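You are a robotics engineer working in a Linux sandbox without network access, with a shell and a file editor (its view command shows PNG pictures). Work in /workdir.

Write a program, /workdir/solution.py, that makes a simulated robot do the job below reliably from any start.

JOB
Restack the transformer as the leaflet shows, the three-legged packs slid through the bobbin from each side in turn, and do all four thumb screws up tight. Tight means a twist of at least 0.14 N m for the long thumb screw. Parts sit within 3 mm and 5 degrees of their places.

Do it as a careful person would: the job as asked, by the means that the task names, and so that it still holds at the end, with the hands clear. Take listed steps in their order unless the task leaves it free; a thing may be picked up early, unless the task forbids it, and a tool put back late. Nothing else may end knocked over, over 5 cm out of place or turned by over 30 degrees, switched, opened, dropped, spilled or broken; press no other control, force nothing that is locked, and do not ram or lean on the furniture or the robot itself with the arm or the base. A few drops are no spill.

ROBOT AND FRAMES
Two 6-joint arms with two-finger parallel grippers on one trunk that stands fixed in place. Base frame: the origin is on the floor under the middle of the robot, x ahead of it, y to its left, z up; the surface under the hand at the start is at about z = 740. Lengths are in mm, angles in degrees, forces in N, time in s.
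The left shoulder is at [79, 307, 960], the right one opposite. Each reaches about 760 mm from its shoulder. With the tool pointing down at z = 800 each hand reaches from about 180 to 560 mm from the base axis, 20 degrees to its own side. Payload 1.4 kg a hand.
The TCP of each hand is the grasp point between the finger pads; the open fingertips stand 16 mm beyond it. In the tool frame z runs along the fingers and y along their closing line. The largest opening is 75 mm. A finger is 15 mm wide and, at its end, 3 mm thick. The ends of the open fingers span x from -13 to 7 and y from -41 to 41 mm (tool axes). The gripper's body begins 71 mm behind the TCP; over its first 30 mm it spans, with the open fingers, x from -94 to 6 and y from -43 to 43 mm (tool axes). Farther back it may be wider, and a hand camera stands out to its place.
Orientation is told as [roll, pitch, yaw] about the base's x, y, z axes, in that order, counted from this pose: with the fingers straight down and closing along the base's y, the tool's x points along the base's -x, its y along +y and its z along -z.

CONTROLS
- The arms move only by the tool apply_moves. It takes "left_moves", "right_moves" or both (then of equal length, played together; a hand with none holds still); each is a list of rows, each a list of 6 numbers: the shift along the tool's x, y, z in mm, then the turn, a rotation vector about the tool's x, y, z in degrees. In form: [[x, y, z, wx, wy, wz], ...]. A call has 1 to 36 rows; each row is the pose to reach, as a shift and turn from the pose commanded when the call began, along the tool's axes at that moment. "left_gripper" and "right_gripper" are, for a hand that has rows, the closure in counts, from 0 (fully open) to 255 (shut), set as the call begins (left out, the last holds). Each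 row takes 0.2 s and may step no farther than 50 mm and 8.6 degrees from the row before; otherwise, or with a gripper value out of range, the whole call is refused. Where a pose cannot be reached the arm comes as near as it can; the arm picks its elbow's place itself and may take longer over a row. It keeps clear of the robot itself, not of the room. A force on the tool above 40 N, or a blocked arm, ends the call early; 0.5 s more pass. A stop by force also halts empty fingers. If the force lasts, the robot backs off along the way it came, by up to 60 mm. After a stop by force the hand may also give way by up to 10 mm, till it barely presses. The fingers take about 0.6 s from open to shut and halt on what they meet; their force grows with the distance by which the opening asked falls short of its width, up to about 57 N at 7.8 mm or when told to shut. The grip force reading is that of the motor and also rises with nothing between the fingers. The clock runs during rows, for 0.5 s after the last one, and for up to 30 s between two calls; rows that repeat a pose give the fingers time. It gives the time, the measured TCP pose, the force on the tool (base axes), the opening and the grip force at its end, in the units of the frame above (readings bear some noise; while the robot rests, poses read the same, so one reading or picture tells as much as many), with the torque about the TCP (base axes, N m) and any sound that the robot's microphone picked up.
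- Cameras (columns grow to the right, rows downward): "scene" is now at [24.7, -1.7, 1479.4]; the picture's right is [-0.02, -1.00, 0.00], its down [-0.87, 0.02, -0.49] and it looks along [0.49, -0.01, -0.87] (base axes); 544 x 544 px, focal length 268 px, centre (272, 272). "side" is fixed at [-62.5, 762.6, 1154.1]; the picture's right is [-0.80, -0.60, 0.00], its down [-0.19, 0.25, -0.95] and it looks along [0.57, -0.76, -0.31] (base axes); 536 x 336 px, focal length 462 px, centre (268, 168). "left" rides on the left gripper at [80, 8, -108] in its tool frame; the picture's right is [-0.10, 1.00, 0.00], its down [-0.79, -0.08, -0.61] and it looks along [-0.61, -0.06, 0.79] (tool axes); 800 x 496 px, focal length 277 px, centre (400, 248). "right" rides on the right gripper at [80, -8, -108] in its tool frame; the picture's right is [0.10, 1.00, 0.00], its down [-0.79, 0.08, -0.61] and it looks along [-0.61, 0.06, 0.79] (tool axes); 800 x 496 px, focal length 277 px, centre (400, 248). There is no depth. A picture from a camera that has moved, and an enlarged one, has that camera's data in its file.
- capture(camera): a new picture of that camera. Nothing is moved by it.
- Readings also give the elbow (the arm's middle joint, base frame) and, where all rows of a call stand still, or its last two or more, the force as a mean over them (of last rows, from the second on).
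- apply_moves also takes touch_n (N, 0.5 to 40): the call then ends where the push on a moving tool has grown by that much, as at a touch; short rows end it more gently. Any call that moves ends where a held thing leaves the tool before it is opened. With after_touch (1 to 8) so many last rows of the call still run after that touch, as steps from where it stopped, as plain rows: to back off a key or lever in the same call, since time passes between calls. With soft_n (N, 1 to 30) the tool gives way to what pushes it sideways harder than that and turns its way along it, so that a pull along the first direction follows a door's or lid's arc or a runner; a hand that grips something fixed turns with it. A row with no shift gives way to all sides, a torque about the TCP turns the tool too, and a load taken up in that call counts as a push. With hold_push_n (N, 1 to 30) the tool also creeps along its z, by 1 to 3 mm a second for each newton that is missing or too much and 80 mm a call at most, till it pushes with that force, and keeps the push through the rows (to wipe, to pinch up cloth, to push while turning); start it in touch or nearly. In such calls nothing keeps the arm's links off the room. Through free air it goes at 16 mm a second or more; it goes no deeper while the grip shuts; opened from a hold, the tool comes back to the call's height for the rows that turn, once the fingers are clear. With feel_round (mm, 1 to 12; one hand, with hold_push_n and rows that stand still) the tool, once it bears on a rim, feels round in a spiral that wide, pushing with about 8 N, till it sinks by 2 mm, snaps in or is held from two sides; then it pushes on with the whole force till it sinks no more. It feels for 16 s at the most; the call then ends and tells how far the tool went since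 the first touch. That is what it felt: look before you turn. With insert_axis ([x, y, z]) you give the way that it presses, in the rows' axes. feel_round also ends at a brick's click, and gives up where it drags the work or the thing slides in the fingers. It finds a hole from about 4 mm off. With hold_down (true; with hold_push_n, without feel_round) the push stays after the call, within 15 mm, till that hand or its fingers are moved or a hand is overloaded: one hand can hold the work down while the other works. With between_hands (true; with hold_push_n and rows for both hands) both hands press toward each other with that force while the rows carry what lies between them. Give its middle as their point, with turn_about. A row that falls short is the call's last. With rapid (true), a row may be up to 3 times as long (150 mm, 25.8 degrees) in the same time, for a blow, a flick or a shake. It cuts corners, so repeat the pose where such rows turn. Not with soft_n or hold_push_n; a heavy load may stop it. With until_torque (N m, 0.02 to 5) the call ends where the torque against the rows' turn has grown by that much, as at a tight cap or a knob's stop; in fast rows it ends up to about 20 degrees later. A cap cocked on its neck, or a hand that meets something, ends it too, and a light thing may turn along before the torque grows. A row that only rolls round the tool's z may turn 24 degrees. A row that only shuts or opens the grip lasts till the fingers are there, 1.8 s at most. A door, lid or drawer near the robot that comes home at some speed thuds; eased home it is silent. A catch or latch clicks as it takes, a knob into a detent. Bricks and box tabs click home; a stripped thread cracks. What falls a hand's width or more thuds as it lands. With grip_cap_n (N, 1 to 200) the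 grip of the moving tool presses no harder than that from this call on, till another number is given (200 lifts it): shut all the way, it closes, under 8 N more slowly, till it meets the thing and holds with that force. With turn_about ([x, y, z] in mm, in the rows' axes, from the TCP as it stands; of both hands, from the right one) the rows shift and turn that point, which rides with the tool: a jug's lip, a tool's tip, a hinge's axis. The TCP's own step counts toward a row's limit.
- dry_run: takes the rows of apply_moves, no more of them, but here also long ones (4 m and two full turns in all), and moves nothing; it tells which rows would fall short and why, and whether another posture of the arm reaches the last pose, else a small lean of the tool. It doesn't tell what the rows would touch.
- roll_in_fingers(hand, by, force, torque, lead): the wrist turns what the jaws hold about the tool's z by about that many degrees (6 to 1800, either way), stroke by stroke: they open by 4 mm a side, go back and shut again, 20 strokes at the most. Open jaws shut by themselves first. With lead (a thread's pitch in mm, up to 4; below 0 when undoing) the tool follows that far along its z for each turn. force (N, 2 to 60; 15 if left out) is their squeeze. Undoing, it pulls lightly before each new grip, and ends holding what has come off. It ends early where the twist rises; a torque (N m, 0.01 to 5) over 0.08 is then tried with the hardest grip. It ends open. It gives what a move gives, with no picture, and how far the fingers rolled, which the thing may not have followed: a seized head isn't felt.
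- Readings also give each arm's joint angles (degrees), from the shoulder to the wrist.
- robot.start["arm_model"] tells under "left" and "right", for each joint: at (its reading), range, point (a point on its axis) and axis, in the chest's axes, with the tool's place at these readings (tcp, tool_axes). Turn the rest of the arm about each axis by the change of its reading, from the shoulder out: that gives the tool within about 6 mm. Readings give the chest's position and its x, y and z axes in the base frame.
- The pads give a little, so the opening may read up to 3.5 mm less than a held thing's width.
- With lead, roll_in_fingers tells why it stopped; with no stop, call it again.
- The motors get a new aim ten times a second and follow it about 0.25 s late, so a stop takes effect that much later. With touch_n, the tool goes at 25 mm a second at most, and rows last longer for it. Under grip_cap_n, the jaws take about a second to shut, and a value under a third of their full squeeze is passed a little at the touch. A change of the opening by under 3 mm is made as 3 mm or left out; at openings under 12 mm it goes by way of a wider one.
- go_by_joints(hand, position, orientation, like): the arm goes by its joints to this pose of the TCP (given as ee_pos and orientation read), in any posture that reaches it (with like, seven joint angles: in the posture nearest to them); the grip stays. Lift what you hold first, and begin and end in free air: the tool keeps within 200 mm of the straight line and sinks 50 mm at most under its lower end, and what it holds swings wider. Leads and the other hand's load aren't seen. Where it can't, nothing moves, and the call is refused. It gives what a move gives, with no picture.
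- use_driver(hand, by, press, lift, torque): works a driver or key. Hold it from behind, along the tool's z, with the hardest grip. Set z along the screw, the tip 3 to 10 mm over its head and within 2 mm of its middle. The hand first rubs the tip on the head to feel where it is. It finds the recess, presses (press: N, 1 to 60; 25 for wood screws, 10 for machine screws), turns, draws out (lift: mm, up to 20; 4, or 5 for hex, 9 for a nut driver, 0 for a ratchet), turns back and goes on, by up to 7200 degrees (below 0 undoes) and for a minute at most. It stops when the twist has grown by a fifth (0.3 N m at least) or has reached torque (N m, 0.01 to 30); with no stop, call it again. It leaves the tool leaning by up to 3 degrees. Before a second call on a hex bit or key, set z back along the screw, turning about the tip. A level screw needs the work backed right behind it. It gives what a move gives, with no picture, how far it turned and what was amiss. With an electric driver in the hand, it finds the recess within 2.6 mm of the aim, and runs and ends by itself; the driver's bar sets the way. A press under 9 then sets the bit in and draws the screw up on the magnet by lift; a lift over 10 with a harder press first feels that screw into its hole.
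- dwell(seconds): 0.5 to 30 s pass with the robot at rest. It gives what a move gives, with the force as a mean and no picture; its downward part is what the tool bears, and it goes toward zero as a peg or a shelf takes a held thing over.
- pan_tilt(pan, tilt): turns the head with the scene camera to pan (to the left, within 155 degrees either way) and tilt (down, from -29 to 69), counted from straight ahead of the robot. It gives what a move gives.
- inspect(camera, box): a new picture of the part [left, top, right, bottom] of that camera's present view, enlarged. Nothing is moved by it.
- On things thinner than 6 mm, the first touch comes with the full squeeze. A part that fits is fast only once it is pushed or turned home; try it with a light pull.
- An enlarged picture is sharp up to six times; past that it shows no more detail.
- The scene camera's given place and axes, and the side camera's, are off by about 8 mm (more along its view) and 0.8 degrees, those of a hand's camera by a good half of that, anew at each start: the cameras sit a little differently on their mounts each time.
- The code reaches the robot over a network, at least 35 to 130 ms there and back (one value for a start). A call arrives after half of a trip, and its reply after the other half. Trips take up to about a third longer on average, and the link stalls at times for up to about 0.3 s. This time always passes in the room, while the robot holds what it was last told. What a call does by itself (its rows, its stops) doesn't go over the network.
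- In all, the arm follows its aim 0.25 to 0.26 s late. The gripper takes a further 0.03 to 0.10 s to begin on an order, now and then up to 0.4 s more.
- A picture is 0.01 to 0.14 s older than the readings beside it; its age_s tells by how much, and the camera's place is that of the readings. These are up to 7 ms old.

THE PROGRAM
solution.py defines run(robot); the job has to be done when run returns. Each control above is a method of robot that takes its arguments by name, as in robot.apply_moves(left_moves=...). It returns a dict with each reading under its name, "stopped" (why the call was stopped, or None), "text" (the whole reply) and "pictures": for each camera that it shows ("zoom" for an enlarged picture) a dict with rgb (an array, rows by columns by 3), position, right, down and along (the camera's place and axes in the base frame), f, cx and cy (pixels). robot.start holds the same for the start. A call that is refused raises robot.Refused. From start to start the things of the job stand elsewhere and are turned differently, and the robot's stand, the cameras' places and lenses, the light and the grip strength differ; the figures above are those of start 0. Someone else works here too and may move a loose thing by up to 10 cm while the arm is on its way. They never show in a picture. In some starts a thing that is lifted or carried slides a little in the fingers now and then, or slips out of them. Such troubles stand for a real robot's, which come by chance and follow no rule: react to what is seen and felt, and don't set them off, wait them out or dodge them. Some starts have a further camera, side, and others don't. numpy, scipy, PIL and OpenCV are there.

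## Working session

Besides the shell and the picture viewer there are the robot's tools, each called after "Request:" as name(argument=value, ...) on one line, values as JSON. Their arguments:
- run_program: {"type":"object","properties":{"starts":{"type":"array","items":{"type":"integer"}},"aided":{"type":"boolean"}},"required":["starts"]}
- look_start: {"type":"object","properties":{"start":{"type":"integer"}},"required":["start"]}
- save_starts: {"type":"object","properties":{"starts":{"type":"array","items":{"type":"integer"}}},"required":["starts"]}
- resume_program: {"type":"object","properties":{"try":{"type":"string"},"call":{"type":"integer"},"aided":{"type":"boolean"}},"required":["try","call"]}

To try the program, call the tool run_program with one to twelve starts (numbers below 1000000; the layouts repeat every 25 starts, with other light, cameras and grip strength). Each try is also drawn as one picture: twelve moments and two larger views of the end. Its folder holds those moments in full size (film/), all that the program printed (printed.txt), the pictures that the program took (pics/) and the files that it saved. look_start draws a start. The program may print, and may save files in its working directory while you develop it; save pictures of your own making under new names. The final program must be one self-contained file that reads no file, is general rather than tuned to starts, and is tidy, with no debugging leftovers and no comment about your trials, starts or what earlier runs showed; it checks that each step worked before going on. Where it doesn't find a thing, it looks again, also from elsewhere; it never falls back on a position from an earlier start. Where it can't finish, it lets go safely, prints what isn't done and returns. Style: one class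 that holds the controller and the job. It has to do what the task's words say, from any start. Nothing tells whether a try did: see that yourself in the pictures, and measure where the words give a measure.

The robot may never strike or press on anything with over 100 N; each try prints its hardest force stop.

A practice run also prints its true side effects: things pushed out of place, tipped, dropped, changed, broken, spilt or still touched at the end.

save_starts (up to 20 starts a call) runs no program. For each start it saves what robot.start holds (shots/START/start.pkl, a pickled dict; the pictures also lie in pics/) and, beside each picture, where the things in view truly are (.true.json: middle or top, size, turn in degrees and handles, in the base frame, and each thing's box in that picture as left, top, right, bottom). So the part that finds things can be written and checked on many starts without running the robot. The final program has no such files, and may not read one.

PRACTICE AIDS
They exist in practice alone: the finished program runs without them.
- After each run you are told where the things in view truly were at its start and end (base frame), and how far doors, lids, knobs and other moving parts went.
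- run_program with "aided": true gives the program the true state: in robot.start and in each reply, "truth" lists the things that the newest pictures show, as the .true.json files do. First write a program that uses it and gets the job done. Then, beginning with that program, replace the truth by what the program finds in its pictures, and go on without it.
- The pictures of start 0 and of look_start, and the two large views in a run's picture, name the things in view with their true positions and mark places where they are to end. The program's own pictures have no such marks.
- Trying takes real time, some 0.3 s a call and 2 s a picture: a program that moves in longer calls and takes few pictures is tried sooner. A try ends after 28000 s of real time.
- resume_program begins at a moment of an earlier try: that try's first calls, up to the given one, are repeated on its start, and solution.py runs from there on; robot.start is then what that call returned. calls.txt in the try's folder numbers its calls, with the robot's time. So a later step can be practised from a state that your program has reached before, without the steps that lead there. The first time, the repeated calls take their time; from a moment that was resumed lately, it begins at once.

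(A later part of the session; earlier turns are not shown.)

```bash
cd /workdir && cat src/parts.py src/devtail.py dev.py
```

```text
# ---------------------------------------------------------------- the parts (mm; the work's origin is the top middle of the brass frame)
TABLE_Z, BOARD_Z, PLATE_Z, TABLE_EDGE_X, LEAFLET_X = -34.0, -22.0, -11.2, -205.0, 198.0
BOARD, PLATE, RACK = (-165, 144.5, -390, 390), (-49.8, 49.8, -69.8, 69.8), (95.3, 121.3, -304.3, -135.6)
HOLE_X, HOLE_Y, LAYER, STACK_Z = 27.5, 22.0, 8.0, 32.0
LEVEL, HALF_TURNS = np.eye(3), [pose(turn(axis, angle)) for axis, angle in (("z", 0), ("z", 180), ("x", 180), ("y", 180))]


def foot_shape():
    edges = [prism(rect(-32.95, 32.95, -27.42, 27.42), -11.1, 0), prism(rect(-22.1, 22.1, -16.8, 16.8)[::-1], -11.1, 0, upright=0),
             prism(rect(*PLATE), -21.4, PLATE_Z, 0.4, 0.2, 0, 4)]
    edges += [ring(sx * HOLE_X, sy * HOLE_Y, 0, 2.25) for sx in (1, -1) for sy in (1, -1)]
    walls = [rect(-33, -22.1, -27.45, 27.45), rect(22.1, 33, -27.45, 27.45), rect(-33, 33, 16.8, 27.45), rect(-33, 33, -27.45, -16.8)]
    return shape(edges, [block(w, -11.1, 0) for w in walls] + [block(rect(*PLATE), BOARD_Z, PLATE_Z)])


def board_shape():
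    edges = [prism(rect(*BOARD), TABLE_Z, BOARD_Z, 1, 0.2, 0, 5), prism(rect(*RACK), BOARD_Z, 18.5, 1, 0.6, 1, 3)]
    return shape(edges, [block(rect(*BOARD), TABLE_Z, BOARD_Z), block(rect(*RACK), BOARD_Z, 18.5)])


def room_shape():
    """The table and the leaflet behind the board."""
    leaflet = [(LEAFLET_X + dx + 0.15 * h, y, TABLE_Z + h) for dx in (0, 150) for y in (-300, 300) for h in (0, 380)]
    return shape([np.zeros((0, 13))], [block(rect(-260, 600, -1000, 1000), TABLE_Z - 60, TABLE_Z), solid(leaflet)])


def part(name, count, edges, solids, painted, rounds=(), **traits):
    """A loose part. Its grips are (site, closing axis, width, depths of the fingertips under the site, cost)."""
    defaults = {"rests": [LEVEL], "twins": HALF_TURNS, "period": 180, "weight_at": (0, 0, 0), "long_axis": None, "force": 200, "rails": None}
    return shape(edges, solids, rounds, name=name, count=count, painted=np.array([s[0] for s in painted]), **{**defaults, **traits})


def rails_shape(*outlines):
    """The wooden strips on which a pack is laid out, in the pack's frame."""
    return shape([prism(r, -11, -5, gap=4) for r in outlines], [block(r, -11, -5) for r in outlines])


def e_shape():
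    W, H, a, b, back, t = 32.92, 21.92, 22.15, 10.85, 11.13, 3.83
    outline = [(-W, -H), (-a, -H), (-a, back), (-b, back), (-b, 1.1 - H), (1.1 - b, -H), (b - 1.1, -H), (b, 1.1 - H), (b, back),
               (a, back), (a, -H), (W, -H), (W, H), (-W, H)]
    solids = [block(r, -t, t) for r in (rect(-W, W, back, H), rect(-W, -a, -H, H), rect(a, W, -H, H), rect(-b, b, -H, H))]
    return part("three-legged pack", 4, [prism(outline, -t, t), ring(HOLE_X, 16.5, t, 2.75), ring(-HOLE_X, 16.5, t, 2.75)], solids, solids,
                colour="steel", size=50, twins=HALF_TURNS[::3], period=360, grips=[((0, 2, 0), (1, 0, 0), 66, (1.7,), 0)],
                rails=rails_shape(rect(-25, 25, 13, 20), rect(-25, 25, -11, -4)))


def i_shape():
    outline, t = rect(-32.9, 32.9, -5.23, 5.23), 3.83
    solids = [block(outline, -t, t)]
    return part("straight pack", 4, [prism(outline, -t, t), ring(HOLE_X, 0, t, 2.74), ring(-HOLE_X, 0, t, 2.74)], solids, solids,
                colour="steel", size=30, rests=[LEVEL, turn("x", 90), turn("x", -90)], long_axis=0, grips=[((0, 0, 0), (1, 0, 0), 66, (1.7,), 0)],
                rails=rails_shape(rect(-17, 17, -4, 4)))


def bobbin_shape():
    W, H, L, t, a, b, w, h = 21.5, 26.95, 16.05, 1.2, 11.87, 17.28, 21.0, 26.5
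    tape = prism([(w - 4, -h), (w, 4 - h), (w, h - 4), (w - 4, h), (4 - w, h), (-w, h - 4), (-w, 4 - h), (4 - w, -h)], -5.1, 5.1, 1, 1, 0)
    tape[:, 9:12] = tape[:, 6:9]
    edges = [prism(rect(-W, W, -H, H), L - t, L, 0.7, 0.7, 0), prism(rect(-W, W, -H, H), -L, t - L, 0.7, 0.7, 0),
             prism(rect(-a, a, -b, b)[::-1], -L, L, 1, 1, 0), tape]
    solids = [block(r, z0, z1) for z0, z1, X, Y in ((L - t, L, W, H), (-L, t - L, W, H), (-L, L, w - 2, h - 2))
              for r in (rect(-X, -a, -Y, Y), rect(a, X, -Y, Y), rect(-X, X, b, Y), rect(-X, X, -Y, -b))]
    upright = pose(turn("x", 90))
    grips = [((0, 0, 0), (0, 1, 0), 32, (-8,), 0), ((0, 0, 0), (1, 0, 0), 43, (-8,), 0.3), ((0, 0, 0), (0, 0, 1), 54, (-4,), 1)]
    return part("bobbin", 1, [moved_edges(upright, np.vstack(edges))], moved_solids(upright, solids), [block(rect(-w, w, -L, L), -h, h)],
                colour="coil", size=45, rests=[LEVEL, turn("x", 90), turn("y", 90)], grips=grips, force=20)


def bracket_shape():
    plate, fin = rect(-32.9, 32.9, -4.95, 9.75), rect(-20.8, 20.8, 7.75, 9.75)
    edges = [prism(plate, 0, 2, 1, 0.7, 0), prism(fin, 2, 13.85, 1, 0, 1), ring(HOLE_X, 0, 2, 2.82), ring(-HOLE_X, 0, 2, 2.82),
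             ring(HOLE_X, 0, 0, 2.82, -1), ring(-HOLE_X, 0, 0, 2.82, -1)]
    solids = [block(plate, 0, 2), block(fin, 0, 13.85)]
    grips = [((x, 8.75, 8), (0, 1, 0), 2, (3, 1), abs(x) / 30) for x in (0, 10, -10)] + [((0, 2.4, 1), (1, 0, 0), 66, (3.5, 1), 1)]
    return part("bracket", 2, edges, solids, solids, colour="brass", size=30, rests=[LEVEL, turn("x", -90), turn("x", 135)],
                twins=HALF_TURNS[:1], period=360, weight_at=(0, 4.5, 3.3), long_axis=0, grips=grips)


def screw_shape():
    head, collar, shank = block(circle(0, 0, 8.5), -6, 6), block(circle(0, 0, 3.9, 8), -20, -6), block(circle(0, 0, 1.9, 6), -60, -20)
    edges = [rim(5.9, 8.3, 1, 1, 24), rim(-5.9, 8.3, -1, 0.6, 24), rim(-19.9, 4, -1, 0.6, 10), line((0, 0, -60), (0, 0, -20), (0, 0, 0), (0, 0, 0))]
    grips = [((0, 0, 0), None, 18, (4.5, 2.5), 0), ((0, 0, -14.5), None, 8, (3, 1.5), 2.5), ((0, 0, -29), None, 4, (2,), 4)]
    return part("thumb screw", 4, edges, [head, collar, shank], [head], [(8.9, -5.3, 5.3, 1.0), (4.05, -20, -6, 1.0), (1.95, -57, -20, 0.8)],
                colour="steel", size=18, rests=[turn("y", 90)], twins=HALF_TURNS[:1], period=360, weight_at=(0, 0, -12), long_axis=2, grips=grips)


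@lru_cache(maxsize=None)
def hand_shape(opening):
    """Fingers, gripper body, wrist and hand camera, in the tool's frame."""
    sections = ((16, -4.5, 0, 3), (-12, -31, 0.6, 7.8), (-36, -58, 2, 18), (-47, -94, 2.5, 23), (-62, -94, 3, 24))
    solids, edges = [], []
    for s in (1, -1):
        corners = [[(x, s * (opening / 2 + y), z) for x in (x0, 6.5) for y in (inner, outer)] for z, x0, inner, outer in sections]
        solids += [solid(a + b, 0) for a, b in zip(corners, corners[1:])]
        edges += [line(a, b, (0, 0, 0), (0, 0, 0), gap=4) for a, b in zip(corners[0], corners[1])]
    camera = [np.array([80, y, -108]) + a * np.array([-0.61, 0, 0.79]) + d * np.array([-0.79, 0, -0.61])
              for y in (-26, 26) for a in (5, -26) for d in (-24, 24)]
    solids += [block(rect(-97, 8, -45, 45), -104, -62, 0), block(rect(-82, -6, -38, 38), -200, -100, 0), solid(camera, 0),
               block(rect(-10, 75, -24, 24), -160, -128, 0)]
    return shape(edges, solids)


def finger_outline(opening):
    """The outline of the fingers as their own camera sees it."""
    runs = (([(6, 3.04, 14), (6, 7.6, -11.95), (6, 23.58, -50.6)], 1.0, 1.5), ([(6, 0.8, 15.5), (6, 2.2, 15.5)], 2.0, 0.45),
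            ([(-5.75, 0, 15), (-23.24, 0.34, -5), (-42.14, 1.76, -25)], 1.0, 2.2))
    edges = []
    for s in (1, -1):
        for points, weight, step in runs:
            points = [(x, s * (opening / 2 + y), z) for x, y, z in points]
            edges += [line(a, b, (1, 0, 0), (1, 0, 0), weight, step) for a, b in zip(points, points[1:])]
    return shape(edges, [])


def joined(items):
    """One model made of several at their poses."""
    return shape([moved_edges(T, model["edges"]) for model, T in items], [s for model, T in items for s in moved_solids(T, model["solids"])])


ORIGIN = np.eye(4)
PAD, FINGERTIP = np.array([0, 0, 12.5]), np.array([(6.2, 0, 15.7), (-4.2, 0, 15.7)])
SURE, LIKELY = 0.72, 0.5
FOOT, FIXTURE, ROOM = foot_shape(), board_shape(), room_shape()
LINK = shape([np.zeros((0, 13))], [block(circle(0, 0, 42, 8), -38, 38)])
BOBBIN, E_PACK, I_PACK, BRACKET, SCREW = KINDS = bobbin_shape(), e_shape(), i_shape(), bracket_shape(), screw_shape()


def floor_height(points):
    height = np.full(np.shape(points)[:-1], TABLE_Z)
    for (x0, x1, y0, y1), z in ((BOARD, BOARD_Z), (PLATE, PLATE_Z)):
        height[(points[..., 0] > x0) & (points[..., 0] < x1) & (points[..., 1] > y0) & (points[..., 1] < y1)] = z
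    return height


def height_over_floor(kind, T):
    points = move(T, kind["points"])
    return float((points[:, 2] - floor_height(points)).min())


def laid_down(kind, R, place):
    """The pose in which the part, turned by R, comes to rest with its origin over the place."""
    tilts = np.array([R])
    if kind["long_axis"] is not None:
        across = unit(np.cross([0, 0, 1], R[:, kind["long_axis"]]))
        tilts = Rot.from_rotvec(np.arange(-30, 31, 2.0)[:, None] * across, degrees=True).as_matrix() @ R
    points = kind["points"] @ tilts.transpose(0, 2, 1) + [place[0], place[1], 0]
    z = (floor_height(points) - points[..., 2]).max(1)
    best = np.argmin(z + tilts[:, 2] @ kind["weight_at"])
    return pose(tilts[best], (place[0], place[1], z[best]))


def right_way_up(kind, T):
    return max((T @ twin for twin in kind["twins"]), key=lambda twin: round(twin[2, 2], 3))


def fit_part(kind, guesses, view, radius, spread, level=True, keep=3):
    """The best fit of a part near the guesses, with a score that also counts its colour."""
    best = {"score": 0.0, "match": 0.0, "count": 0}
    for T in search(kind, guesses, view, radius, level, keep=keep):
        fit = refine(kind, T, [view], spread)
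        colour = colour_score(kind, fit["T"], view, scale_for(view, T[:3, 3], 0.6)[0], 0)
        fit["score"] = fit["match"] * fit["count"] / (fit["count"] + 8) + 0.3 * float(np.sum(colour))
        best = max(best, fit, key=lambda item: item["score"])
    return best


def find_parts(kind, view, known, count):
    """Fits of up to so many parts of a kind that the known solids don't explain, the best first."""
    middle = on_level(view, np.array(view["rgb"].shape[1::-1]) / 2, BOARD_Z)
    seeds = blobs(view, kind["colour"], kind["size"], middle, known)
    x, y, _ = on_level(view, seeds, TABLE_Z).T
    fits = []
    for uv in seeds[(x > TABLE_EDGE_X) & (x < LEAFLET_X + 60) & (np.abs(y) < 510) & (ray_of(view, seeds)[:, 2] < -0.2)][:2 * count + 3]:
        place, best = on_level(view, uv, BOARD_Z + 8), {"score": 0.0}
        part_view = crop(view, place, 100, known)
        for rest in kind["rests"]:
            if best["score"] < SURE:
                rise = 7.0 if kind["rails"] and rest is LEVEL else 0.0
                place = on_level(view, uv, laid_down(kind, rest, place)[2, 3] + rise)
                guesses = [lifted(laid_down(kind, turn("z", yaw) @ rest, place), rise) for yaw in np.arange(0, kind["period"], 7.5)]
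                fit = fit_part(kind, guesses, part_view, 0.4 * kind["size"] + 5, (8, 8, 5, 6, 6, 8))
                best = max(best, fit, key=lambda item: item["score"])
        fits.append(best)
        if sum(fit["score"] > SURE for fit in fits) > count:
            break
    found = []
    for fit in sorted(fits, key=lambda item: -item["score"]):
        if fit["score"] > LIKELY and all(np.linalg.norm(fit["T"][:3, 3] - other["T"][:3, 3]) > 0.6 * kind["size"] for other in found):
            found.append(fit)
    return found[:count]


def grip_options(kind, T):
    """Ways to take the part that lies at T: the tool's poses, and for each the part's width and a cost."""
    poses, widths, costs = [], [], []
    for site, axis, width, depths, price in kind["grips"]:
        if axis is None:
            lines = [(turn(T[:3, 2], roll) @ unit(np.cross([0, 0, 1], T[:3, 2])), abs(roll) / 20) for roll in (0, 14, -14, 28, -28)]
        else:
            lines = [(T[:3, :3] @ axis, 0.0)]
        for closing, extra in lines:
            if abs(closing[2]) > 0.6:
                continue
            down = unit(closing * closing[2] - [0, 0, 1])
            for y in (closing, -closing):
                for pitch in range(-50, 31, 8):
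                    R = np.array([np.cross(y, down), y, down]).T @ turn("y", pitch)
                    lowest = ((FINGERTIP - PAD) @ R.T @ down).max()
                    for k, depth in enumerate(depths):
                        poses.append(pose(R, move(T, site) - R @ PAD + (depth - lowest) * down))
                        widths.append(width)
                        costs.append(price + extra + 0.7 * k + ((pitch + 10) / 45) ** 2)
    return np.array(poses).reshape(-1, 4, 4), np.array(widths), np.array(costs)


# ---- development only
import time, pickle
np.set_printoptions(precision=2, suppress=True, linewidth=200)
_LOG = open('log.txt', 'w')
_T0 = time.time()
def log(*a):
    print('[%4d]' % (time.time() - _T0), *a, file=_LOG, flush=True)
def keep(job, view, tag, **extra):
    job.kept = getattr(job, 'kept', 0) + 1
    d = {k: v for k, v in view.items() if k != 'cache'}
    d['rgb'] = cv2.imencode('.png', view['rgb'])[1]
    d.update(extra, tag=tag, tools={h: job.tool_pose(h) for h in SIDE}, mounts={h: job.mount(h) for h in SIDE},
             reply={k: v for k, v in job.reply.items() if k not in ('pictures', 'text', 'arm_model')})
    with open('views.pkl', 'ab') as f:
        pickle.dump(d, f)
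import sys,pickle,os,time,glob
for _f in ('kin','vis','parts','arm'):
    if os.path.exists(f'/workdir/src/{_f}.py'): exec(compile(open(f'/workdir/src/{_f}.py').read(),_f,'exec'))
from PIL import Image
np.set_printoptions(precision=2,suppress=True,linewidth=200)
def load(run):
    D=pickle.load(open(f'/workdir/runs/{run}/data.pkl','rb'))
    for d in D: d['pic']['rgb']=cv2.imdecode(d['pic']['rgb'],1)
    return D
def show(ims,cols=2,scale=1.0,out='/workdir/tmp/a.png'):
    ims=[cv2.resize(i,None,fx=scale,fy=scale,interpolation=cv2.INTER_AREA if scale<1 else cv2.INTER_CUBIC) for i in ims]
    ims=[np.dstack([i]*3) if i.ndim==2 else i for i in ims]
    w=max(i.shape[1] for i in ims);h=max(i.shape[0] for i in ims)
    m=np.zeros((h*((len(ims)+cols-1)//cols),w*cols,3),np.uint8)
    for k,i in enumerate(ims): m[(k//cols)*h:(k//cols)*h+i.shape[0],(k%cols)*w:(k%cols)*w+i.shape[1]]=i
    Image.fromarray(m).save(out)
def draw(view,items,img=None,others=(),gain=1.0):
    img=(255*(view['rgb']/255.)**(1/gain)).astype(np.uint8) if img is None else img
    for k,(m,T) in enumerate(items):
        E=seen_edges(m,T,view)
        for u,v in project(view,move(T,E[:,:3]))[0]:
            cv2.circle(img,(int(u*16),int(v*16)),14,[(0,255,0),(255,0,255),(0,255,255),(255,0,0)][k%4],-1,cv2.LINE_AA,4)
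    return img
def ortho(view,T,x,y,res=10,grid=0):
    u,v=np.meshgrid(np.arange(x[0],x[1],1/res),np.arange(y[1],y[0],-1/res))
    img=sample(view['rgb'],project(view,move(T,np.dstack([u,v,0*u])))[0])
    if grid:
        for a in np.arange(np.ceil(x[0]/grid)*grid,x[1],grid):
            for b in np.arange(np.ceil(y[0]/grid)*grid,y[1],grid):
                cv2.circle(img,(int(round((a-x[0])*res)),int(round((y[1]-b)*res))),2 if a==0 or b==0 else 1,(0,255,0) if a%10==0 and b%10==0 else (255,0,255),-1)
    return img
def fit_shape(build,par,free,groups,spread,reaches=(1.2,0.8,0.5,0.3,0.3),others=()):
    """groups: list of [views,T]"""
    par=dict(par)
    for reach in reaches:
        M=build(**par); Ms=[build(**{**par,k:par[k]+1e-4}) for k in free]
        H=np.eye(len(free))*0.05; g=np.zeros(len(free)); ms=[]
        for G in groups:
            f=refine(M,G[1],G[0],spread,reaches=(reach,reach)); G[1]=T=f['T']; ms.append(f['match'])
            Js=[];ys=[];ws=[]
            for v in G[0]:
                E=seen_edges(M,T,v); Es=[seen_edges(m,T,v) for m in Ms]
                if not len(E) or any(len(e)!=len(E) for e in Es): continue
                P,uv,n,depth=edge_geometry(v,T,E); sc=v['f']/depth
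                off,firm=edge_offsets(v,uv,n,max(reach*np.median(sc),1.5))
                lat=np.c_[n,-((uv-v['c'])*n).sum(1)/v['f']]@v['T'][:3,:3].T
                J=np.c_[lat,np.radians(np.cross(P-T[:3,3],lat)),np.array([np.clip(((move(T,e[:,:3])-P)*lat).sum(1)/1e-4,-3,3) for e in Es]).T]
                y=off/sc; Js.append(J);ys.append(y);ws.append(firm*E[:,12]/(1+(y/(0.5*reach))**2)**2)
            if not Js: continue
            J=np.vstack(Js);y=np.concatenate(ys);w=np.concatenate(ws)
            A=J.T@(J*w[:,None]);b=J.T@(w*y);A[:6,:6]+=np.diag(0.1/np.array(spread)**2)
            K=A[6:,:6]@np.linalg.inv(A[:6,:6]); H+=A[6:,6:]-K@A[:6,6:]; g+=b[6:]-K@b[:6]
        d=np.linalg.solve(H,g)
        for k,x in zip(free,d): par[k]+=x
    print({k:round(float(par[k]),2) for k in free},'match',np.round(np.mean(ms),3))
    return par
def views(run,tag=None):
    out=[]
    with open(f'/workdir/runs/{run}/views.pkl','rb') as f:
        while True:
            try: d=pickle.load(f)
            except EOFError: break
            d['n']=len(out); out.append(d)
    out=[d for d in out if tag is None or d['tag'].startswith(tag)]
    for d in out: d['rgb']=cv2.imdecode(d['rgb'],1); d['cache']={}
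    return out
```

```bash
cd /workdir && cat src/job.py
```

```text
class Restacker:
    """The controller of the two arms, and the job of restacking the transformer."""

    def __init__(self, robot):
        self.robot, self.reply = robot, robot.start
        pictures = robot.start["pictures"]
        self.command = {h: read_pose(self.reply, h) for h in SIDE}
        self.in_step = {h: False for h in SIDE}
        self.mounts = {h: inv(self.command[h]) @ camera_pose(pictures[h]) for h in SIDE}
        self.lenses = {c: make_view(pictures[c], ORIGIN) for c in ("left", "right", "scene")}
        self.scene_pose = ORIGIN
        self.foot_guess = pose(None, [460, 30, TABLE_HEIGHT - TABLE_Z])
        self.errors = np.zeros(len(ERROR_SPREAD))
        self.sightings = {h: [] for h in SIDE}
        self.finger_fits = {}
        self.fix = {h: ORIGIN for h in SIDE}
        self.slack = {h: np.zeros(6) for h in SIDE}
        self.things, self.rails, self.held = [], [], None

    # ------------------------------------------------------------ where the hands truly are
    def own_errors(self, hand, errors=None):
        """Joint offsets (6), the camera mount's error (6) and the sag of the joints that bear weight (4)."""
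        errors = self.errors if errors is None else errors
        return errors[6:22] if hand == "left" else errors[22:38]

    def foot_pose(self, errors=None):
        return twisted(self.foot_guess, (self.errors if errors is None else errors)[:6])

    def mount(self, hand, errors=None):
        return twisted(self.mounts[hand], self.own_errors(hand, errors)[6:12])

    def joint_errors(self, hand, q, errors=None):
        own, a = self.own_errors(hand, errors), np.radians(q)
        forearm, wrist = a[..., 1] + a[..., 2] - 0.24, a[..., 1] + a[..., 2] + a[..., 3]
        load = np.stack([np.sin(a[..., 1]) - 0.7, np.sin(forearm) - 0.9, np.sin(wrist), np.cos(a[..., 4])], -1)
        offsets = np.zeros(np.shape(q)) + own[:6]
        offsets[..., 1:5] += own[12:16] * load
        return offsets

    def modelled(self, hand, q, errors=None):
        """The tool's pose in the work's frame at these joint readings."""
        return inv(self.foot_pose(errors)) @ forward(hand, q + self.joint_errors(hand, q, errors))

    def joints(self, hand):
        return inverse(hand, read_pose(self.reply, hand))

    def tool_pose(self, hand):
        return self.fix[hand] @ self.modelled(hand, self.joints(hand))

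    def joints_for(self, hand, T):
        q = inverse(hand, self.foot_pose() @ inv(self.fix[hand]) @ T)
        return q - self.joint_errors(hand, q)

    def opening(self, hand):
        return self.reply[hand + "_opening"]

    def calibrate(self):
        """Solves for the arms' and cameras' errors from all sightings of the foot and of the fingers."""
        def misses(errors):
            out = [errors / ERROR_SPREAD]
            for hand, seen in self.sightings.items():
                if seen:
                    T = self.modelled(hand, np.array([s["q"] for s in seen]), errors) @ self.mount(hand, errors)
                    T = T @ np.array([s["foot"] for s in seen])
                    out.append(np.einsum("nij,nj->ni", np.array([s["weight"] for s in seen]), np.c_[T[:, :3, 3], rotvec(T)]).ravel())
                if hand in self.finger_fits:
                    tool_in_camera, weight = self.finger_fits[hand]
                    out.append(weight @ twist(self.mount(hand, errors) @ tool_in_camera, ORIGIN))
            return np.concatenate(out)

        for step in range(3):
            r = misses(self.errors)
            J = np.array([misses(self.errors + 1e-3 * e) - r for e in np.eye(len(self.errors))]).T / 1e-3
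            w = np.ones(len(r)) if step == 0 else 1 / np.sqrt(1 + (r / 2) ** 2)
            w[:len(self.errors)] = 1
            self.errors = self.errors - np.linalg.solve(J.T @ (J * w[:, None]), J.T @ (w * r))
        self.fix = {h: ORIGIN for h in SIDE}

    def add_sighting(self, hand, view, fit):
        q = self.joints(hand)
        T = self.modelled(hand, q + np.vstack([np.zeros(6), np.diag(JOINT_PLAY)]))
        T = T[1:] @ inv(T[0])
        play = np.c_[T[:, :3, 3], rotvec(T)]
        spread = np.linalg.inv(fit["info"]) + play.T @ play + np.diag([0.15, 0.15, 0.15, 0.05, 0.05, 0.05]) ** 2
        self.sightings[hand].append({"q": q, "foot": inv(view["T"]) @ fit["T"], "weight": np.linalg.cholesky(np.linalg.inv(spread)).T})
        self.calibrate()

    # ------------------------------------------------------------ motion
    def send(self, hand, commands, **options):
        """Plays commanded poses as rows; tells whether all of them were played."""
        for i in range(0, len(commands), 36):
            back = inv(self.command[hand])
            rows = [[float(v) for v in np.r_[(back @ T)[:3, 3], rotvec(back @ T)]] for T in commands[i:i + 36]]
            self.reply = self.robot.apply_moves(**{hand + "_moves": rows}, **options)
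            self.command[hand] = commands[i:i + 36][-1]
            if self.reply["stopped"] or "out of reach" in self.reply["text"]:
                log('STOP', self.reply["text"][:300])  #D
                self.command[hand], self.in_step[hand] = read_pose(self.reply, hand), False
                self.slack[hand] = np.zeros(6)
                return False
        return True

    def aim(self, hand, T):
        """The command that brings the tool to a pose."""
        return twisted(forward(hand, self.joints_for(hand, T)), self.slack[hand])

    def glide(self, hand, *poses, step=15.0, rest=1, **options):
        """Moves the tool through the poses on straight lines."""
        commands = [self.command[hand]]
        for T in poses:
            start, end = commands[-1], self.aim(hand, T)
            d = twist(end, start)
            n = int(max(np.linalg.norm(d[:3]) / step, np.linalg.norm(d[3:]) / 8.2)) + 1
            commands += [between(start, end, k / n) for k in range(1, n + 1)]
        return self.send(hand, commands[1:] + commands[-1:] * rest, **options)

    def resume_step(self, hand):
        """Gives the arm an absolute command, so that the commanded pose is known again."""
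        if not self.in_step[hand]:
            T = read_pose(self.reply, hand)
            try:
                self.reply = self.robot.go_by_joints(hand=hand, position=self.reply[hand + "_ee_pos"],
                                                     orientation=self.reply[hand + "_orientation"])
            except self.robot.Refused:
                return
            self.command[hand], self.in_step[hand] = T, True

    def swing(self, hand, *joint_goals):
        """Moves the joints evenly through the given readings."""
        commands, q = [], inverse(hand, self.command[hand])
        for goal in joint_goals:
            T = forward(hand, q + np.linspace(0, 1, 21)[:, None] * (goal - q))
            shift = np.linalg.norm(np.diff(T[:, :3, 3], axis=0), axis=1).max()
            angle = np.linalg.norm(rotvec(T[1:] @ np.linalg.inv(T[:-1])), axis=1).max()
            n = int(20 * max(shift / (30 if self.holds(hand) else 45), angle / 8.2)) + 1
            commands += list(forward(hand, q + np.linspace(0, 1, n + 1)[1:, None] * (goal - q)))
            q = goal
        self.slack[hand] = np.zeros(6)
        return self.send(hand, commands + commands[-1:])

    def settle(self, hand, T, within=0.5, degrees=0.7, weights=(1, 1, 1), tries=10):
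        """Nudges the command till the tool rests at the pose; tells whether it does."""
        for attempt in range(tries + 1):
            miss = twist(T, self.tool_pose(hand))
            if np.linalg.norm(miss[:3] * weights) < within and np.linalg.norm(miss[3:]) < degrees:
                return True
            if attempt < tries:
                if attempt or np.linalg.norm(twist(self.aim(hand, T), self.command[hand])) < 0.05:
                    self.slack[hand] = np.clip(self.slack[hand] + miss * np.repeat([0.6, 0.4], 3), -SLACK_LIMIT, SLACK_LIMIT)
                if not self.glide(hand, T, rest=0):
                    break
        return False

    def jaws(self, hand, opening, rows=None, **options):
        counts = int(round(np.clip(255 * (1 - opening / 75), 0, 255)))
        rows = rows or 1 + int(abs(opening - self.opening(hand)) / 25)
        self.send(hand, [self.command[hand]] * rows, **{hand + "_gripper": counts}, **options)
        return self.opening(hand)

    # ------------------------------------------------------------ room to move
    def holds(self, hand):
        return self.held is not None and self.held["hand"] == hand

    def hand_items(self, hand, T=None):
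        """The hand's shape and that of its load, with their poses."""
        T = self.tool_pose(hand) if T is None else T
        load = [(self.held["kind"], T @ self.held["grip"])] if self.holds(hand) else []
        return [(hand_shape(round(self.opening(hand))), T)] + load

    def arm_points(self, hand, q):
        links = move(inv(self.foot_pose()), forward(hand, q, links=True))
        return np.vstack([np.linspace(a, b, 6) for a, b in zip(links[1:], links[2:])])

    def lying(self, without=None):
        return [(t["kind"], t["T"]) for t in self.things if t is not self.held and t is not without]

    def surroundings(self, hand, without=None):
        """All that the hand must keep off; the floors count a little lower than they are."""
        other = OTHER[hand]
        arm = [(LINK, pose(None, p)) for p in self.arm_points(other, self.joints(other))]
        floors = [(model, lifted(ORIGIN, -1.5)) for model in (ROOM, FIXTURE)]
        return bulk(floors + [(FOOT, ORIGIN)] + self.rails + self.lying(without) + self.hand_items(other) + arm)

    def room_at(self, hand, body, T, world, far=15.0):
        """The clearance of the hand and the arm with the tool at T."""
        arm = gap(self.arm_points(hand, self.joints_for(hand, T)), world, 45 + far) - 45
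        return min(clearance(body, T, world, far), arm)

    def route(self, hand, goal, margin):
        """Joint goals that lead to the goal's readings over all obstacles."""
        world, body = self.surroundings(hand), bulk(self.hand_items(hand, ORIGIN))
        ends = [self.joints(hand), goal]
        poses = [self.fix[hand] @ self.modelled(hand, q) for q in ends]
        needs = [min(margin, clearance(body, T, world, margin) - 1.5) for T in poses]
        best = None
        for height, inward in ((-99, 0), (50, 0), (80, 0), (110, 0), (140, 30), (180, 60), (220, 120)):
            path = list(ends)
            for k, T in enumerate(poses):
                if T[2, 3] < height - 10:
                    back = unit(np.r_[move(inv(self.foot_pose()), [60, 300 * SIDE[hand], 0])[:2] - T[:2, 3], 0])
                    via = self.joints_for(hand, shifted(T, inward * back + [0, 0, height - T[2, 3]]))
                    path.insert(len(path) - 1, np.clip(via, LIMITS[:, 0] + [4, 4, 20, 4, 4, 4], LIMITS[:, 1] - 4))
            steps = np.vstack([np.linspace(a, b, int(np.abs(b - a).max() / 4 + np.abs(b - a)[:3].max() / 2) + 2) for a, b in zip(path, path[1:])])
            worst = margin
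            for q, T in zip(steps, self.fix[hand] @ self.modelled(hand, steps)):
                need = min([margin] + [n + 0.15 * np.linalg.norm(twist(T, end)) for n, end in zip(needs, poses)])
                worst = min(worst, clearance(body, T, world, margin) - need, gap(self.arm_points(hand, q), world, 60) - 45)
                if best and worst < best[0]:
                    break
            if best is None or worst > best[0]:
                best = worst, path[1:]
            if worst >= 0:
                break
        if best[0] < -0.7 * margin:
            raise RuntimeError("no free way for the %s hand" % hand)
        return best[1]

    def travel(self, hand, T, margin=15.0):
        self.resume_step(hand)
        if not self.swing(hand, *self.route(hand, self.joints_for(hand, T), margin)):
            raise RuntimeError("the %s arm was stopped on its way" % hand)

    def park(self, hand):
        rest = inv(self.foot_pose()) @ tool(20 * SIDE[hand], 0, 0, [250, 520 * SIDE[hand], 1000])
        self.fix[hand] = ORIGIN
        if np.linalg.norm(twist(rest, self.tool_pose(hand))) > 40:
            self.travel(hand, rest, 25)

    # ------------------------------------------------------------ looking
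    def cover(self, camera):
        """The solids of the hands and their loads that may stand in a camera's way."""
        solids = []
        for hand in SIDE:
            for k, (model, T) in enumerate(self.hand_items(hand)):
                solids += moved_solids(T, model["solids"][:9] if hand == camera and k == 0 else model["solids"])
        return solids

    def eye(self, camera):
        return self.scene_pose if camera == "scene" else self.tool_pose(camera) @ self.mount(camera)

    def picture(self, camera, points, margin=8.0):
        """A view of the camera, enlarged to hold the points and margin mm round them."""
        lens = dict(self.lenses[camera], T=self.eye(camera))
        full = np.array(lens["rgb"].shape[1::-1])
        uv, depth = project(lens, points)
        pad = margin * lens["f"] / max(depth.mean(), 50)
        low, high = np.clip(uv.min(0) - pad, 0, full), np.clip(uv.max(0) + pad, 0, full)
        size = full * np.clip(((high - low) / full).max(), 1 / 6, 1)
        corner = np.clip((low + high - size) / 2, 0, full - size)
        reply = self.robot.inspect(camera=camera, box=[int(v) for v in np.r_[corner, corner + size]])
        return make_view(reply["pictures"]["zoom"], lens["T"], self.cover(camera))

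    def overview(self):
        """Enlarged tiles of the scene camera over the whole board, joined into one view."""
        uv = project(dict(self.lenses["scene"], T=self.scene_pose), [(x, y, BOARD_Z) for x in (-205, 215) for y in (-490, 490)])[0]
        low, high = np.clip(uv.min(0), 0, 544), np.clip(uv.max(0), 0, 544)
        counts = np.ceil((high - low) / 105).astype(int)
        size = int(((high - low) / counts).max())
        left, top = np.clip((low + high - counts * size) / 2, 0, 544 - counts * size).astype(int).tolist()
        tiles = [[self.robot.inspect(camera="scene", box=[u, v, u + size, v + size])["pictures"]["zoom"]
                  for u in range(left, left + counts[0] * size, size)] for v in range(top, top + counts[1] * size, size)]
        whole = dict(tiles[0][0], rgb=np.vstack([np.hstack([tile["rgb"] for tile in row]) for row in tiles]))
        return make_view(whole, self.scene_pose, self.cover("scene"))

    def viewpoints(self, hand, target, distances, heights=(35, 50, 65, 80)):
        """Reachable tool poses from which the hand's camera looks at the target past its fingers."""
        poses = []
        for height in heights:
            for bearing in range(0, 360, 20):
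                towards = turn("z", bearing) @ turn("y", height)
                for spin in (0, 45, -45, 90, -90):
                    R = towards @ turn("x", spin) @ turn("y", -76) @ DOWN
                    poses += [pose(R, target - d * towards[:, 0] - R @ self.mount(hand)[:3, 3]) for d in distances]
        poses = np.array(poses)
        q = self.joints_for(hand, poses)
        return poses[reserve(q) > 6], q[reserve(q) > 6]

    def viewpoint(self, hand, points, cost, distances=(190, 240), blockers=(), margin=20.0, heights=(35, 50, 65, 80)):
        """The cheapest free pose for a look at the points; cost takes the sight line's direction and the joint angles."""
        target = points.mean(0)
        world, body = self.surroundings(hand), bulk(self.hand_items(hand, ORIGIN))
        poses, q = self.viewpoints(hand, target, distances, heights)
        eyes = (poses @ self.mount(hand))[:, :3, 3]
        costs = np.array([cost(unit(target - eye), angles) for eye, angles in zip(eyes, q)])
        best, choice = np.inf, None
        for i in np.argsort(costs):
            if costs[i] >= best:
                break
            total = costs[i] + 8 * hidden(points, eyes[i], in_line(blockers, eyes[i], target, 50)).mean()
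            if total < best and self.room_at(hand, body, poses[i], world, margin) > margin - 0.01:
                best, choice = total, poses[i]
        return choice

    def work_model(self):
        return joined([(FOOT, ORIGIN)] + [(t["kind"], t["T"]) for t in self.things if t["placed"]])

    def loose_solids(self, without=None):
        return [s for t in self.things if not t["placed"] and t is not self.held and t is not without
                for s in moved_solids(t["T"], t["kind"]["solids"])]

    def known_solids(self, without=None):
        return FOOT["solids"] + FIXTURE["solids"][1:] + [s for model, T in self.lying(without) for s in moved_solids(T, model["solids"])]

    def fit_work(self, view, radius):
        """Where the foot with all that is stacked on it shows in the view."""
        work, view = self.work_model(), crop(view, ORIGIN[:3, 3], 130, self.loose_solids())
        spread = np.array([0.5, 0.5, 0.5, 0.12, 0.12, 0.15]) * radius
        guesses = [ORIGIN]
        if radius > 12:
            guesses = [pose(turn("z", yaw), step * unit(view["T"][:3, 3])) for yaw in (-6, -3, 0, 3, 6) for step in (-12, 0, 12)]
        starts = search(work, guesses, view, radius, grain=1.0 if radius > 12 else 0.6, keep=3 if radius > 12 else 1)
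        reaches = (3, 2, 1.5, 1, 0.6, 0.4, 0.3) if radius > 12 else (1.5, 1, 0.6, 0.4, 0.3)
        fits = [refine(work, T, [view], spread, ORIGIN, reaches) for T in starts + ([ORIGIN] if radius < 5 else [])]
        return max(fits, key=lambda fit: fit["match"], default={"match": 0.0, "T": ORIGIN})

    def anchor(self, hand, view, T):
        """Corrects the hand's pose, and the view's, by the pose T at which the work was seen."""
        self.fix[hand] = inv(T) @ self.fix[hand]
        view["T"], view["cover"] = self.eye(hand), self.cover(hand)

    def find_foot(self):
        """Finds the foot with the scene camera, which sets the work's frame."""
        for pan, tilt in ((0, 58), (12, 52), (-12, 64)):
            self.reply = self.robot.pan_tilt(pan=pan, tilt=tilt)
            picture = self.robot.capture(camera="scene")["pictures"]["scene"]
            camera = camera_pose(picture)
            whole = make_view(picture, camera)
            for uv in blobs(whole, "blue", 110, self.foot_guess[:3, 3])[:4]:
                place = on_level(whole, uv, TABLE_HEIGHT - TABLE_Z + PLATE_Z) - [0, 0, PLATE_Z]
                self.scene_pose = inv(pose(None, place)) @ camera
                view = dict(self.picture("scene", FOOT["points"], 45), cover=[])
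                starts = search(FOOT, [pose(turn("z", yaw)) for yaw in range(-12, 13, 4)], view, 35, grain=1.0)
                fit = max((refine(FOOT, T, [view], (20, 20, 20, 0.6, 0.6, 2), None, (3, 2, 1.5, 1, 0.6, 0.4)) for T in starts),
                          key=lambda item: item["match"], default={"match": 0.0})
                log('foot', place, fit["match"])  #D
                if fit["match"] > 0.55:
                    self.scene_pose = inv(fit["T"]) @ self.scene_pose
                    middle = project(whole, place + fit["T"][:3, 3])[0]
                    self.foot_guess = pose(turn("z", rotvec(fit["T"])[2]), on_level(whole, middle, place[2]))
                    return
        raise RuntimeError("the transformer's foot was not found")

    def survey(self):
        """Looks over the whole board with the scene camera, the arms out of the way."""
        for hand in SIDE:
            self.park(hand)
        view = self.overview()
        fixture = joined([(FOOT, ORIGIN), (FIXTURE, ORIGIN)])
        fit = refine(fixture, ORIGIN, [dict(view, cover=view["cover"] + self.loose_solids(), cache={})], (2, 2, 4, 0.6, 0.6, 0.6), None, (5, 3, 2, 1.2, 0.8))
        log('survey', fit["match"], twist(fit["T"], ORIGIN))  #D
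        if fit["match"] > 0.4:
            view["T"] = self.scene_pose = inv(fit["T"]) @ self.scene_pose
        self.notice(view, 6, KINDS)

    def refit(self, thing, view, radius, spread=(6, 6, 3, 5, 5, 8), level=True):
        """The part's fit near its known pose."""
        T = thing["T"]
        guesses = [pose(turn("z", yaw) @ T[:3, :3], T[:3, 3]) for yaw in ((-7, 0, 7) if radius > 6 else (0,))]
        return fit_part(thing["kind"], guesses, crop(view, T[:3, 3], 75 + radius, self.known_solids(thing)), radius, spread, level, keep=2)

    def in_view(self, thing, view):
        """The share of the part that the view should show."""
        points = move(thing["T"], thing["kind"]["points"][::4])
        uv, depth = project(view, points)
        inside = (depth > 20) & (uv > 0).all(1) & (uv < view["rgb"].shape[1::-1]).all(1)
        blockers = in_line(view["cover"] + self.known_solids(thing), view["T"][:3, 3], thing["T"][:3, 3], 65)
        return float((inside & ~hidden(points, view["T"][:3, 3], blockers)).mean())

    def notice(self, view, radius, kinds):
        """Brings the list of loose parts up to date with a view."""
        for thing in [t for t in self.things if not t["placed"] and t is not self.held]:
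            share = self.in_view(thing, view)
            if share > 0.45:
                fit = self.refit(thing, view, radius)
                log('  refit', thing["kind"]["name"], round(share, 2), round(fit["score"], 2), twist(fit.get("T", thing["T"]), thing["T"]))  #D
                if fit["score"] > LIKELY + 0.08:
                    thing["T"] = right_way_up(thing["kind"], fit["T"])
                elif share > 0.75:
                    self.things = [t for t in self.things if t is not thing]
        for kind in kinds:
            missing = kind["count"] - sum(t["kind"] is kind for t in self.things)
            for fit in find_parts(kind, view, self.known_solids() + ROOM["solids"][1:], missing) if missing > 0 else []:
                log('  found', kind["name"], round(fit["score"], 2), twist(fit["T"], ORIGIN))  #D
                self.things.append({"kind": kind, "T": right_way_up(kind, fit["T"]), "placed": False})
        keep(self, view, 'notice')  #D

    def calibrate_fingers(self, hand):
        """Finds the fingers in their own camera's pictures, at two openings."""
        T, known = ORIGIN, np.diag(1 / np.array([6, 6, 8, 0.7, 0.7, 0.7]) ** 2)
        for opening in (40, 75):
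            outline = finger_outline(self.jaws(hand, opening, 4))
            view = self.picture(hand, move(self.tool_pose(hand), outline["points"]), 14)
            view["T"], view["cover"] = self.mount(hand), []
            starts = [T]
            if opening < 75:
                starts = search(outline, [pose(None, step * unit(view["T"][:3, 3])) for step in (-10, -5, 0, 5, 10)], view, 14, keep=4)
            fit = max((refine(outline, start, [view], known, T, (2.5, 1.6, 1, 0.6, 0.4, 0.3)) for start in starts), key=lambda item: item["match"])
            log(hand, 'fingers', round(fit["match"], 2), twist(fit["T"], ORIGIN))  #D
            if fit["match"] < 0.45:
                return
            T, known = fit["T"], fit["info"]
        spread = np.linalg.inv(known) + np.diag([0.1, 0.1, 0.1, 0.2, 0.1, 0.1]) ** 2
        self.finger_fits[hand] = inv(self.mount(hand)) @ T, np.linalg.cholesky(np.linalg.inv(spread)).T
        self.calibrate()

    def calibrate_arm(self, hand):
        """Looks at the foot from several postures, each as unlike the earlier ones as can be."""
        tried, frame = [], np.array([(x, y, 0.0) for x in (-30, 0, 30) for y in (-25, 0, 25)])

        def cost(direction, q):
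            if not tried:
                return np.abs(q[3:] - [45, 90, 0]).sum() / 40 + abs(direction[2] + 0.85)
            strain = np.maximum(np.abs(q[3:] - [50, 90, 0]) - [45, 40, 100], 0).sum()
            return (strain - min(np.linalg.norm((q - other) * [2, 2, 1, 1, 1.3, 0.5]) for other in tried)) / 25

        while len(self.sightings[hand]) < 5 and len(tried) < 9:
            first = len(self.sightings[hand]) < 2
            T = self.viewpoint(hand, frame, cost, (240,) if first else (200,), self.loose_solids(), 45 if first else 25, (50, 65, 80))
            if T is None:
                break
            self.travel(hand, T, 40 if first else 25)
            tried.append(self.joints(hand))
            if hand not in self.finger_fits:
                self.calibrate_fingers(hand)
            view = self.picture(hand, FOOT["points"], 30 if first else 10)
            fit = self.fit_work(view, 35 if first else 14)
            log(hand, 'sight', round(fit["match"], 2), twist(fit["T"], ORIGIN), tried[-1].round())  #D
            if fit["match"] > 0.55:
                self.add_sighting(hand, view, fit)
        if len(self.sightings[hand]) < 3:
            raise RuntimeError("the %s hand's camera doesn't find the foot" % hand)
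        self.park(hand)

    def set_up(self):
        for hand in SIDE:
            self.park(hand)
        self.find_foot()
        self.survey()
        self.rails = [(t["kind"]["rails"], t["T"]) for t in self.things if t["kind"]["rails"]]
        for hand in SIDE:
            self.calibrate_arm(hand)
```

View /workdir/start0/pics/000_scene.png

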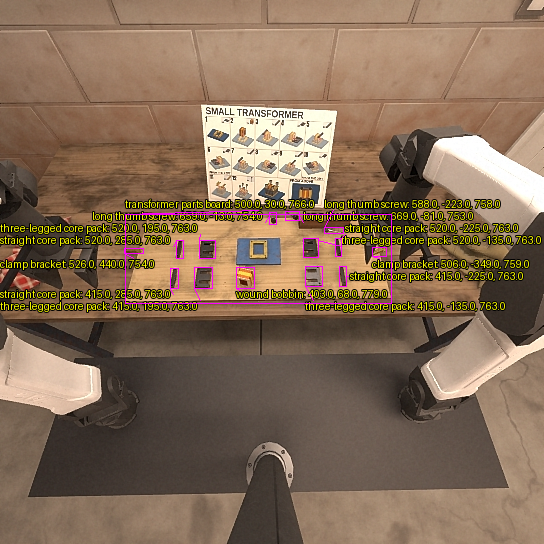

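```bash
cd /workdir && ls runs; ls runs/* | head -40; tail -30 exp/d4.py; cat tr.py; python3 tr.py 0; nproc; free -g
```

```text
002_start0
003_start0
004_start0
004_start2
004_start3
004_start4
005_start0
005_start10
005_start8
006_start0
007_start4
007_start8
008_start25
008_start26
008_start27
008_start28
008_start29
008_start30
008_start31
008_start32
008_start33
008_start34
008_start35
008_start36
runs/002_start0:
calls.txt
film
film.png
pics
printed.txt
solution.py

runs/003_start0:
calls.txt
film
film.png
pics
printed.txt
solution.py

runs/004_start0:
calls.txt
film
film.png
log.pkl
pics
printed.txt
solution.py

runs/004_start2:
calls.txt
film
film.png
log.pkl
pics
printed.txt
solution.py

runs/004_start3:
calls.txt
film
film.png
log.pkl
pics
def run(robot):
    j=Restacker(robot)
    F=j.foot_guess[:3,3]
    for h,s in SIDE.items():
        j.resume_step(h); j.swing(h,j.joints_for(h,tool(s*20,0,0,np.array([250,s*520,1000])-F)))
    j.reply=robot.pan_tilt(pan=0,tilt=58)
    r=robot.capture(camera='scene'); pic=r['pictures']['scene']
    th=r['truth']
    b=[t for t in th if 'board' in t['name']]; f=[t for t in th if 'foot' in t['name']]
    F=np.array(f[0]['centre']) if f else np.array(b[0]['centre'])+[10,0,0]; F[2]=774
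    v=make_view(pic,camera_pose(pic)); keep(j,v,'full',F=F,truth=th,start_truth=robot.start['truth'])
    uv=project(v,F+np.array([(x,y,-25) for x in(-210,215) for y in(-490,490)]))[0]
    lo,hi=uv.min(0),uv.max(0); n=np.ceil((hi-lo)/100).astype(int); size=int(np.ceil(((hi-lo)/n).max())); c=((lo+hi-n*size)/2).astype(int)
    rows=[[robot.inspect(camera='scene',box=[int(x) for x in (c[0]+i*size,c[1]+k*size,c[0]+(i+1)*size,c[1]+(k+1)*size)]) for i in range(n[0])] for k in range(n[1])]
    p=dict(rows[0][0]['pictures']['zoom']); p['rgb']=np.vstack([np.hstack([r['pictures']['zoom']['rgb'] for r in row]) for row in rows])
    keep(j,make_view(p,camera_pose(p)),'mosaic',F=F,truth=[t for row in rows for r in row for t in r.get('truth',[])]+th)
    if 'side' in robot.start['pictures']:
        pic=robot.capture(camera='side')['pictures']['side']; keep(j,make_view(pic,camera_pose(pic)),'side')
    print(n,size)
import json,sys,glob
for s in sys.argv[1:]:
    th={}
    for f in glob.glob(f'shots/{s}/pics/*.true.json'):
        for t in json.load(open(f))['things']:
            th[(t['name'],tuple(t['centre']))]=t
    print('--',s)
    for k in sorted(th):
        t=th[k]; print('  ',t['name'][:12].ljust(12),t['centre'],t['size'],t['yaw'],t['tilt'],t['foot_top_z'], {a:b for a,b in t.items() if a not in('name','centre','size','yaw','tilt','foot_top_z','box')} or '')
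-- 0
   clamp bracke [506.0, -349.0, 759.0] [15.0, 66.0, 14.0] -158.0 0 [752.0, 766.0] 
   clamp bracke [526.0, 440.0, 754.0] [15.0, 66.0, 14.0] 172.0 13 [740.0, 769.0] 
   long thumb s [588.0, -223.0, 758.0] [18.0, 18.0, 66.0] -163.0 83 [743.0, 773.0] 
   long thumb s [645.0, -159.0, 758.0] [18.0, 18.0, 66.0] -40.0 83 [743.0, 773.0] 
   long thumb s [659.0, -13.0, 754.0] [18.0, 18.0, 66.0] -26.0 72 [733.0, 774.0] 
   long thumb s [669.0, -81.0, 753.0] [18.0, 18.0, 66.0] 0.0 69 [731.0, 775.0] 
   straight cor [415.0, -225.0, 763.0] [11.0, 66.0, 8.0] -90.0 0 [759.0, 767.0] 
   straight cor [415.0, 285.0, 763.0] [11.0, 66.0, 8.0] -90.0 0 [759.0, 767.0] 
   straight cor [520.0, -225.0, 763.0] [11.0, 66.0, 8.0] -90.0 0 [759.0, 767.0] 
   straight cor [520.0, 285.0, 763.0] [11.0, 66.0, 8.0] -90.0 0 [759.0, 767.0] 
   three-legged [415.0, -135.0, 763.0] [44.0, 66.0, 8.0] -90.0 0 [759.0, 767.0] 
   three-legged [415.0, 195.0, 763.0] [44.0, 66.0, 8.0] 90.0 0 [759.0, 767.0] 
   three-legged [520.0, -135.0, 763.0] [44.0, 66.0, 8.0] -90.0 0 [759.0, 767.0] 
   three-legged [520.0, 195.0, 763.0] [44.0, 66.0, 8.0] 90.0 0 [759.0, 767.0] 
   transformer  [500.0, 30.0, 766.0] [780.0, 310.0, 53.0] -90.0 0 [740.0, 793.0] 
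   wound bobbin [403.0, 68.0, 779.0] [32.0, 43.0, 54.0] -15.0 0 [752.0, 805.0] 
2
               total        used        free      shared  buff/cache   available
Mem:               3           0           3           0           0           3
Swap:              0           0           0
```

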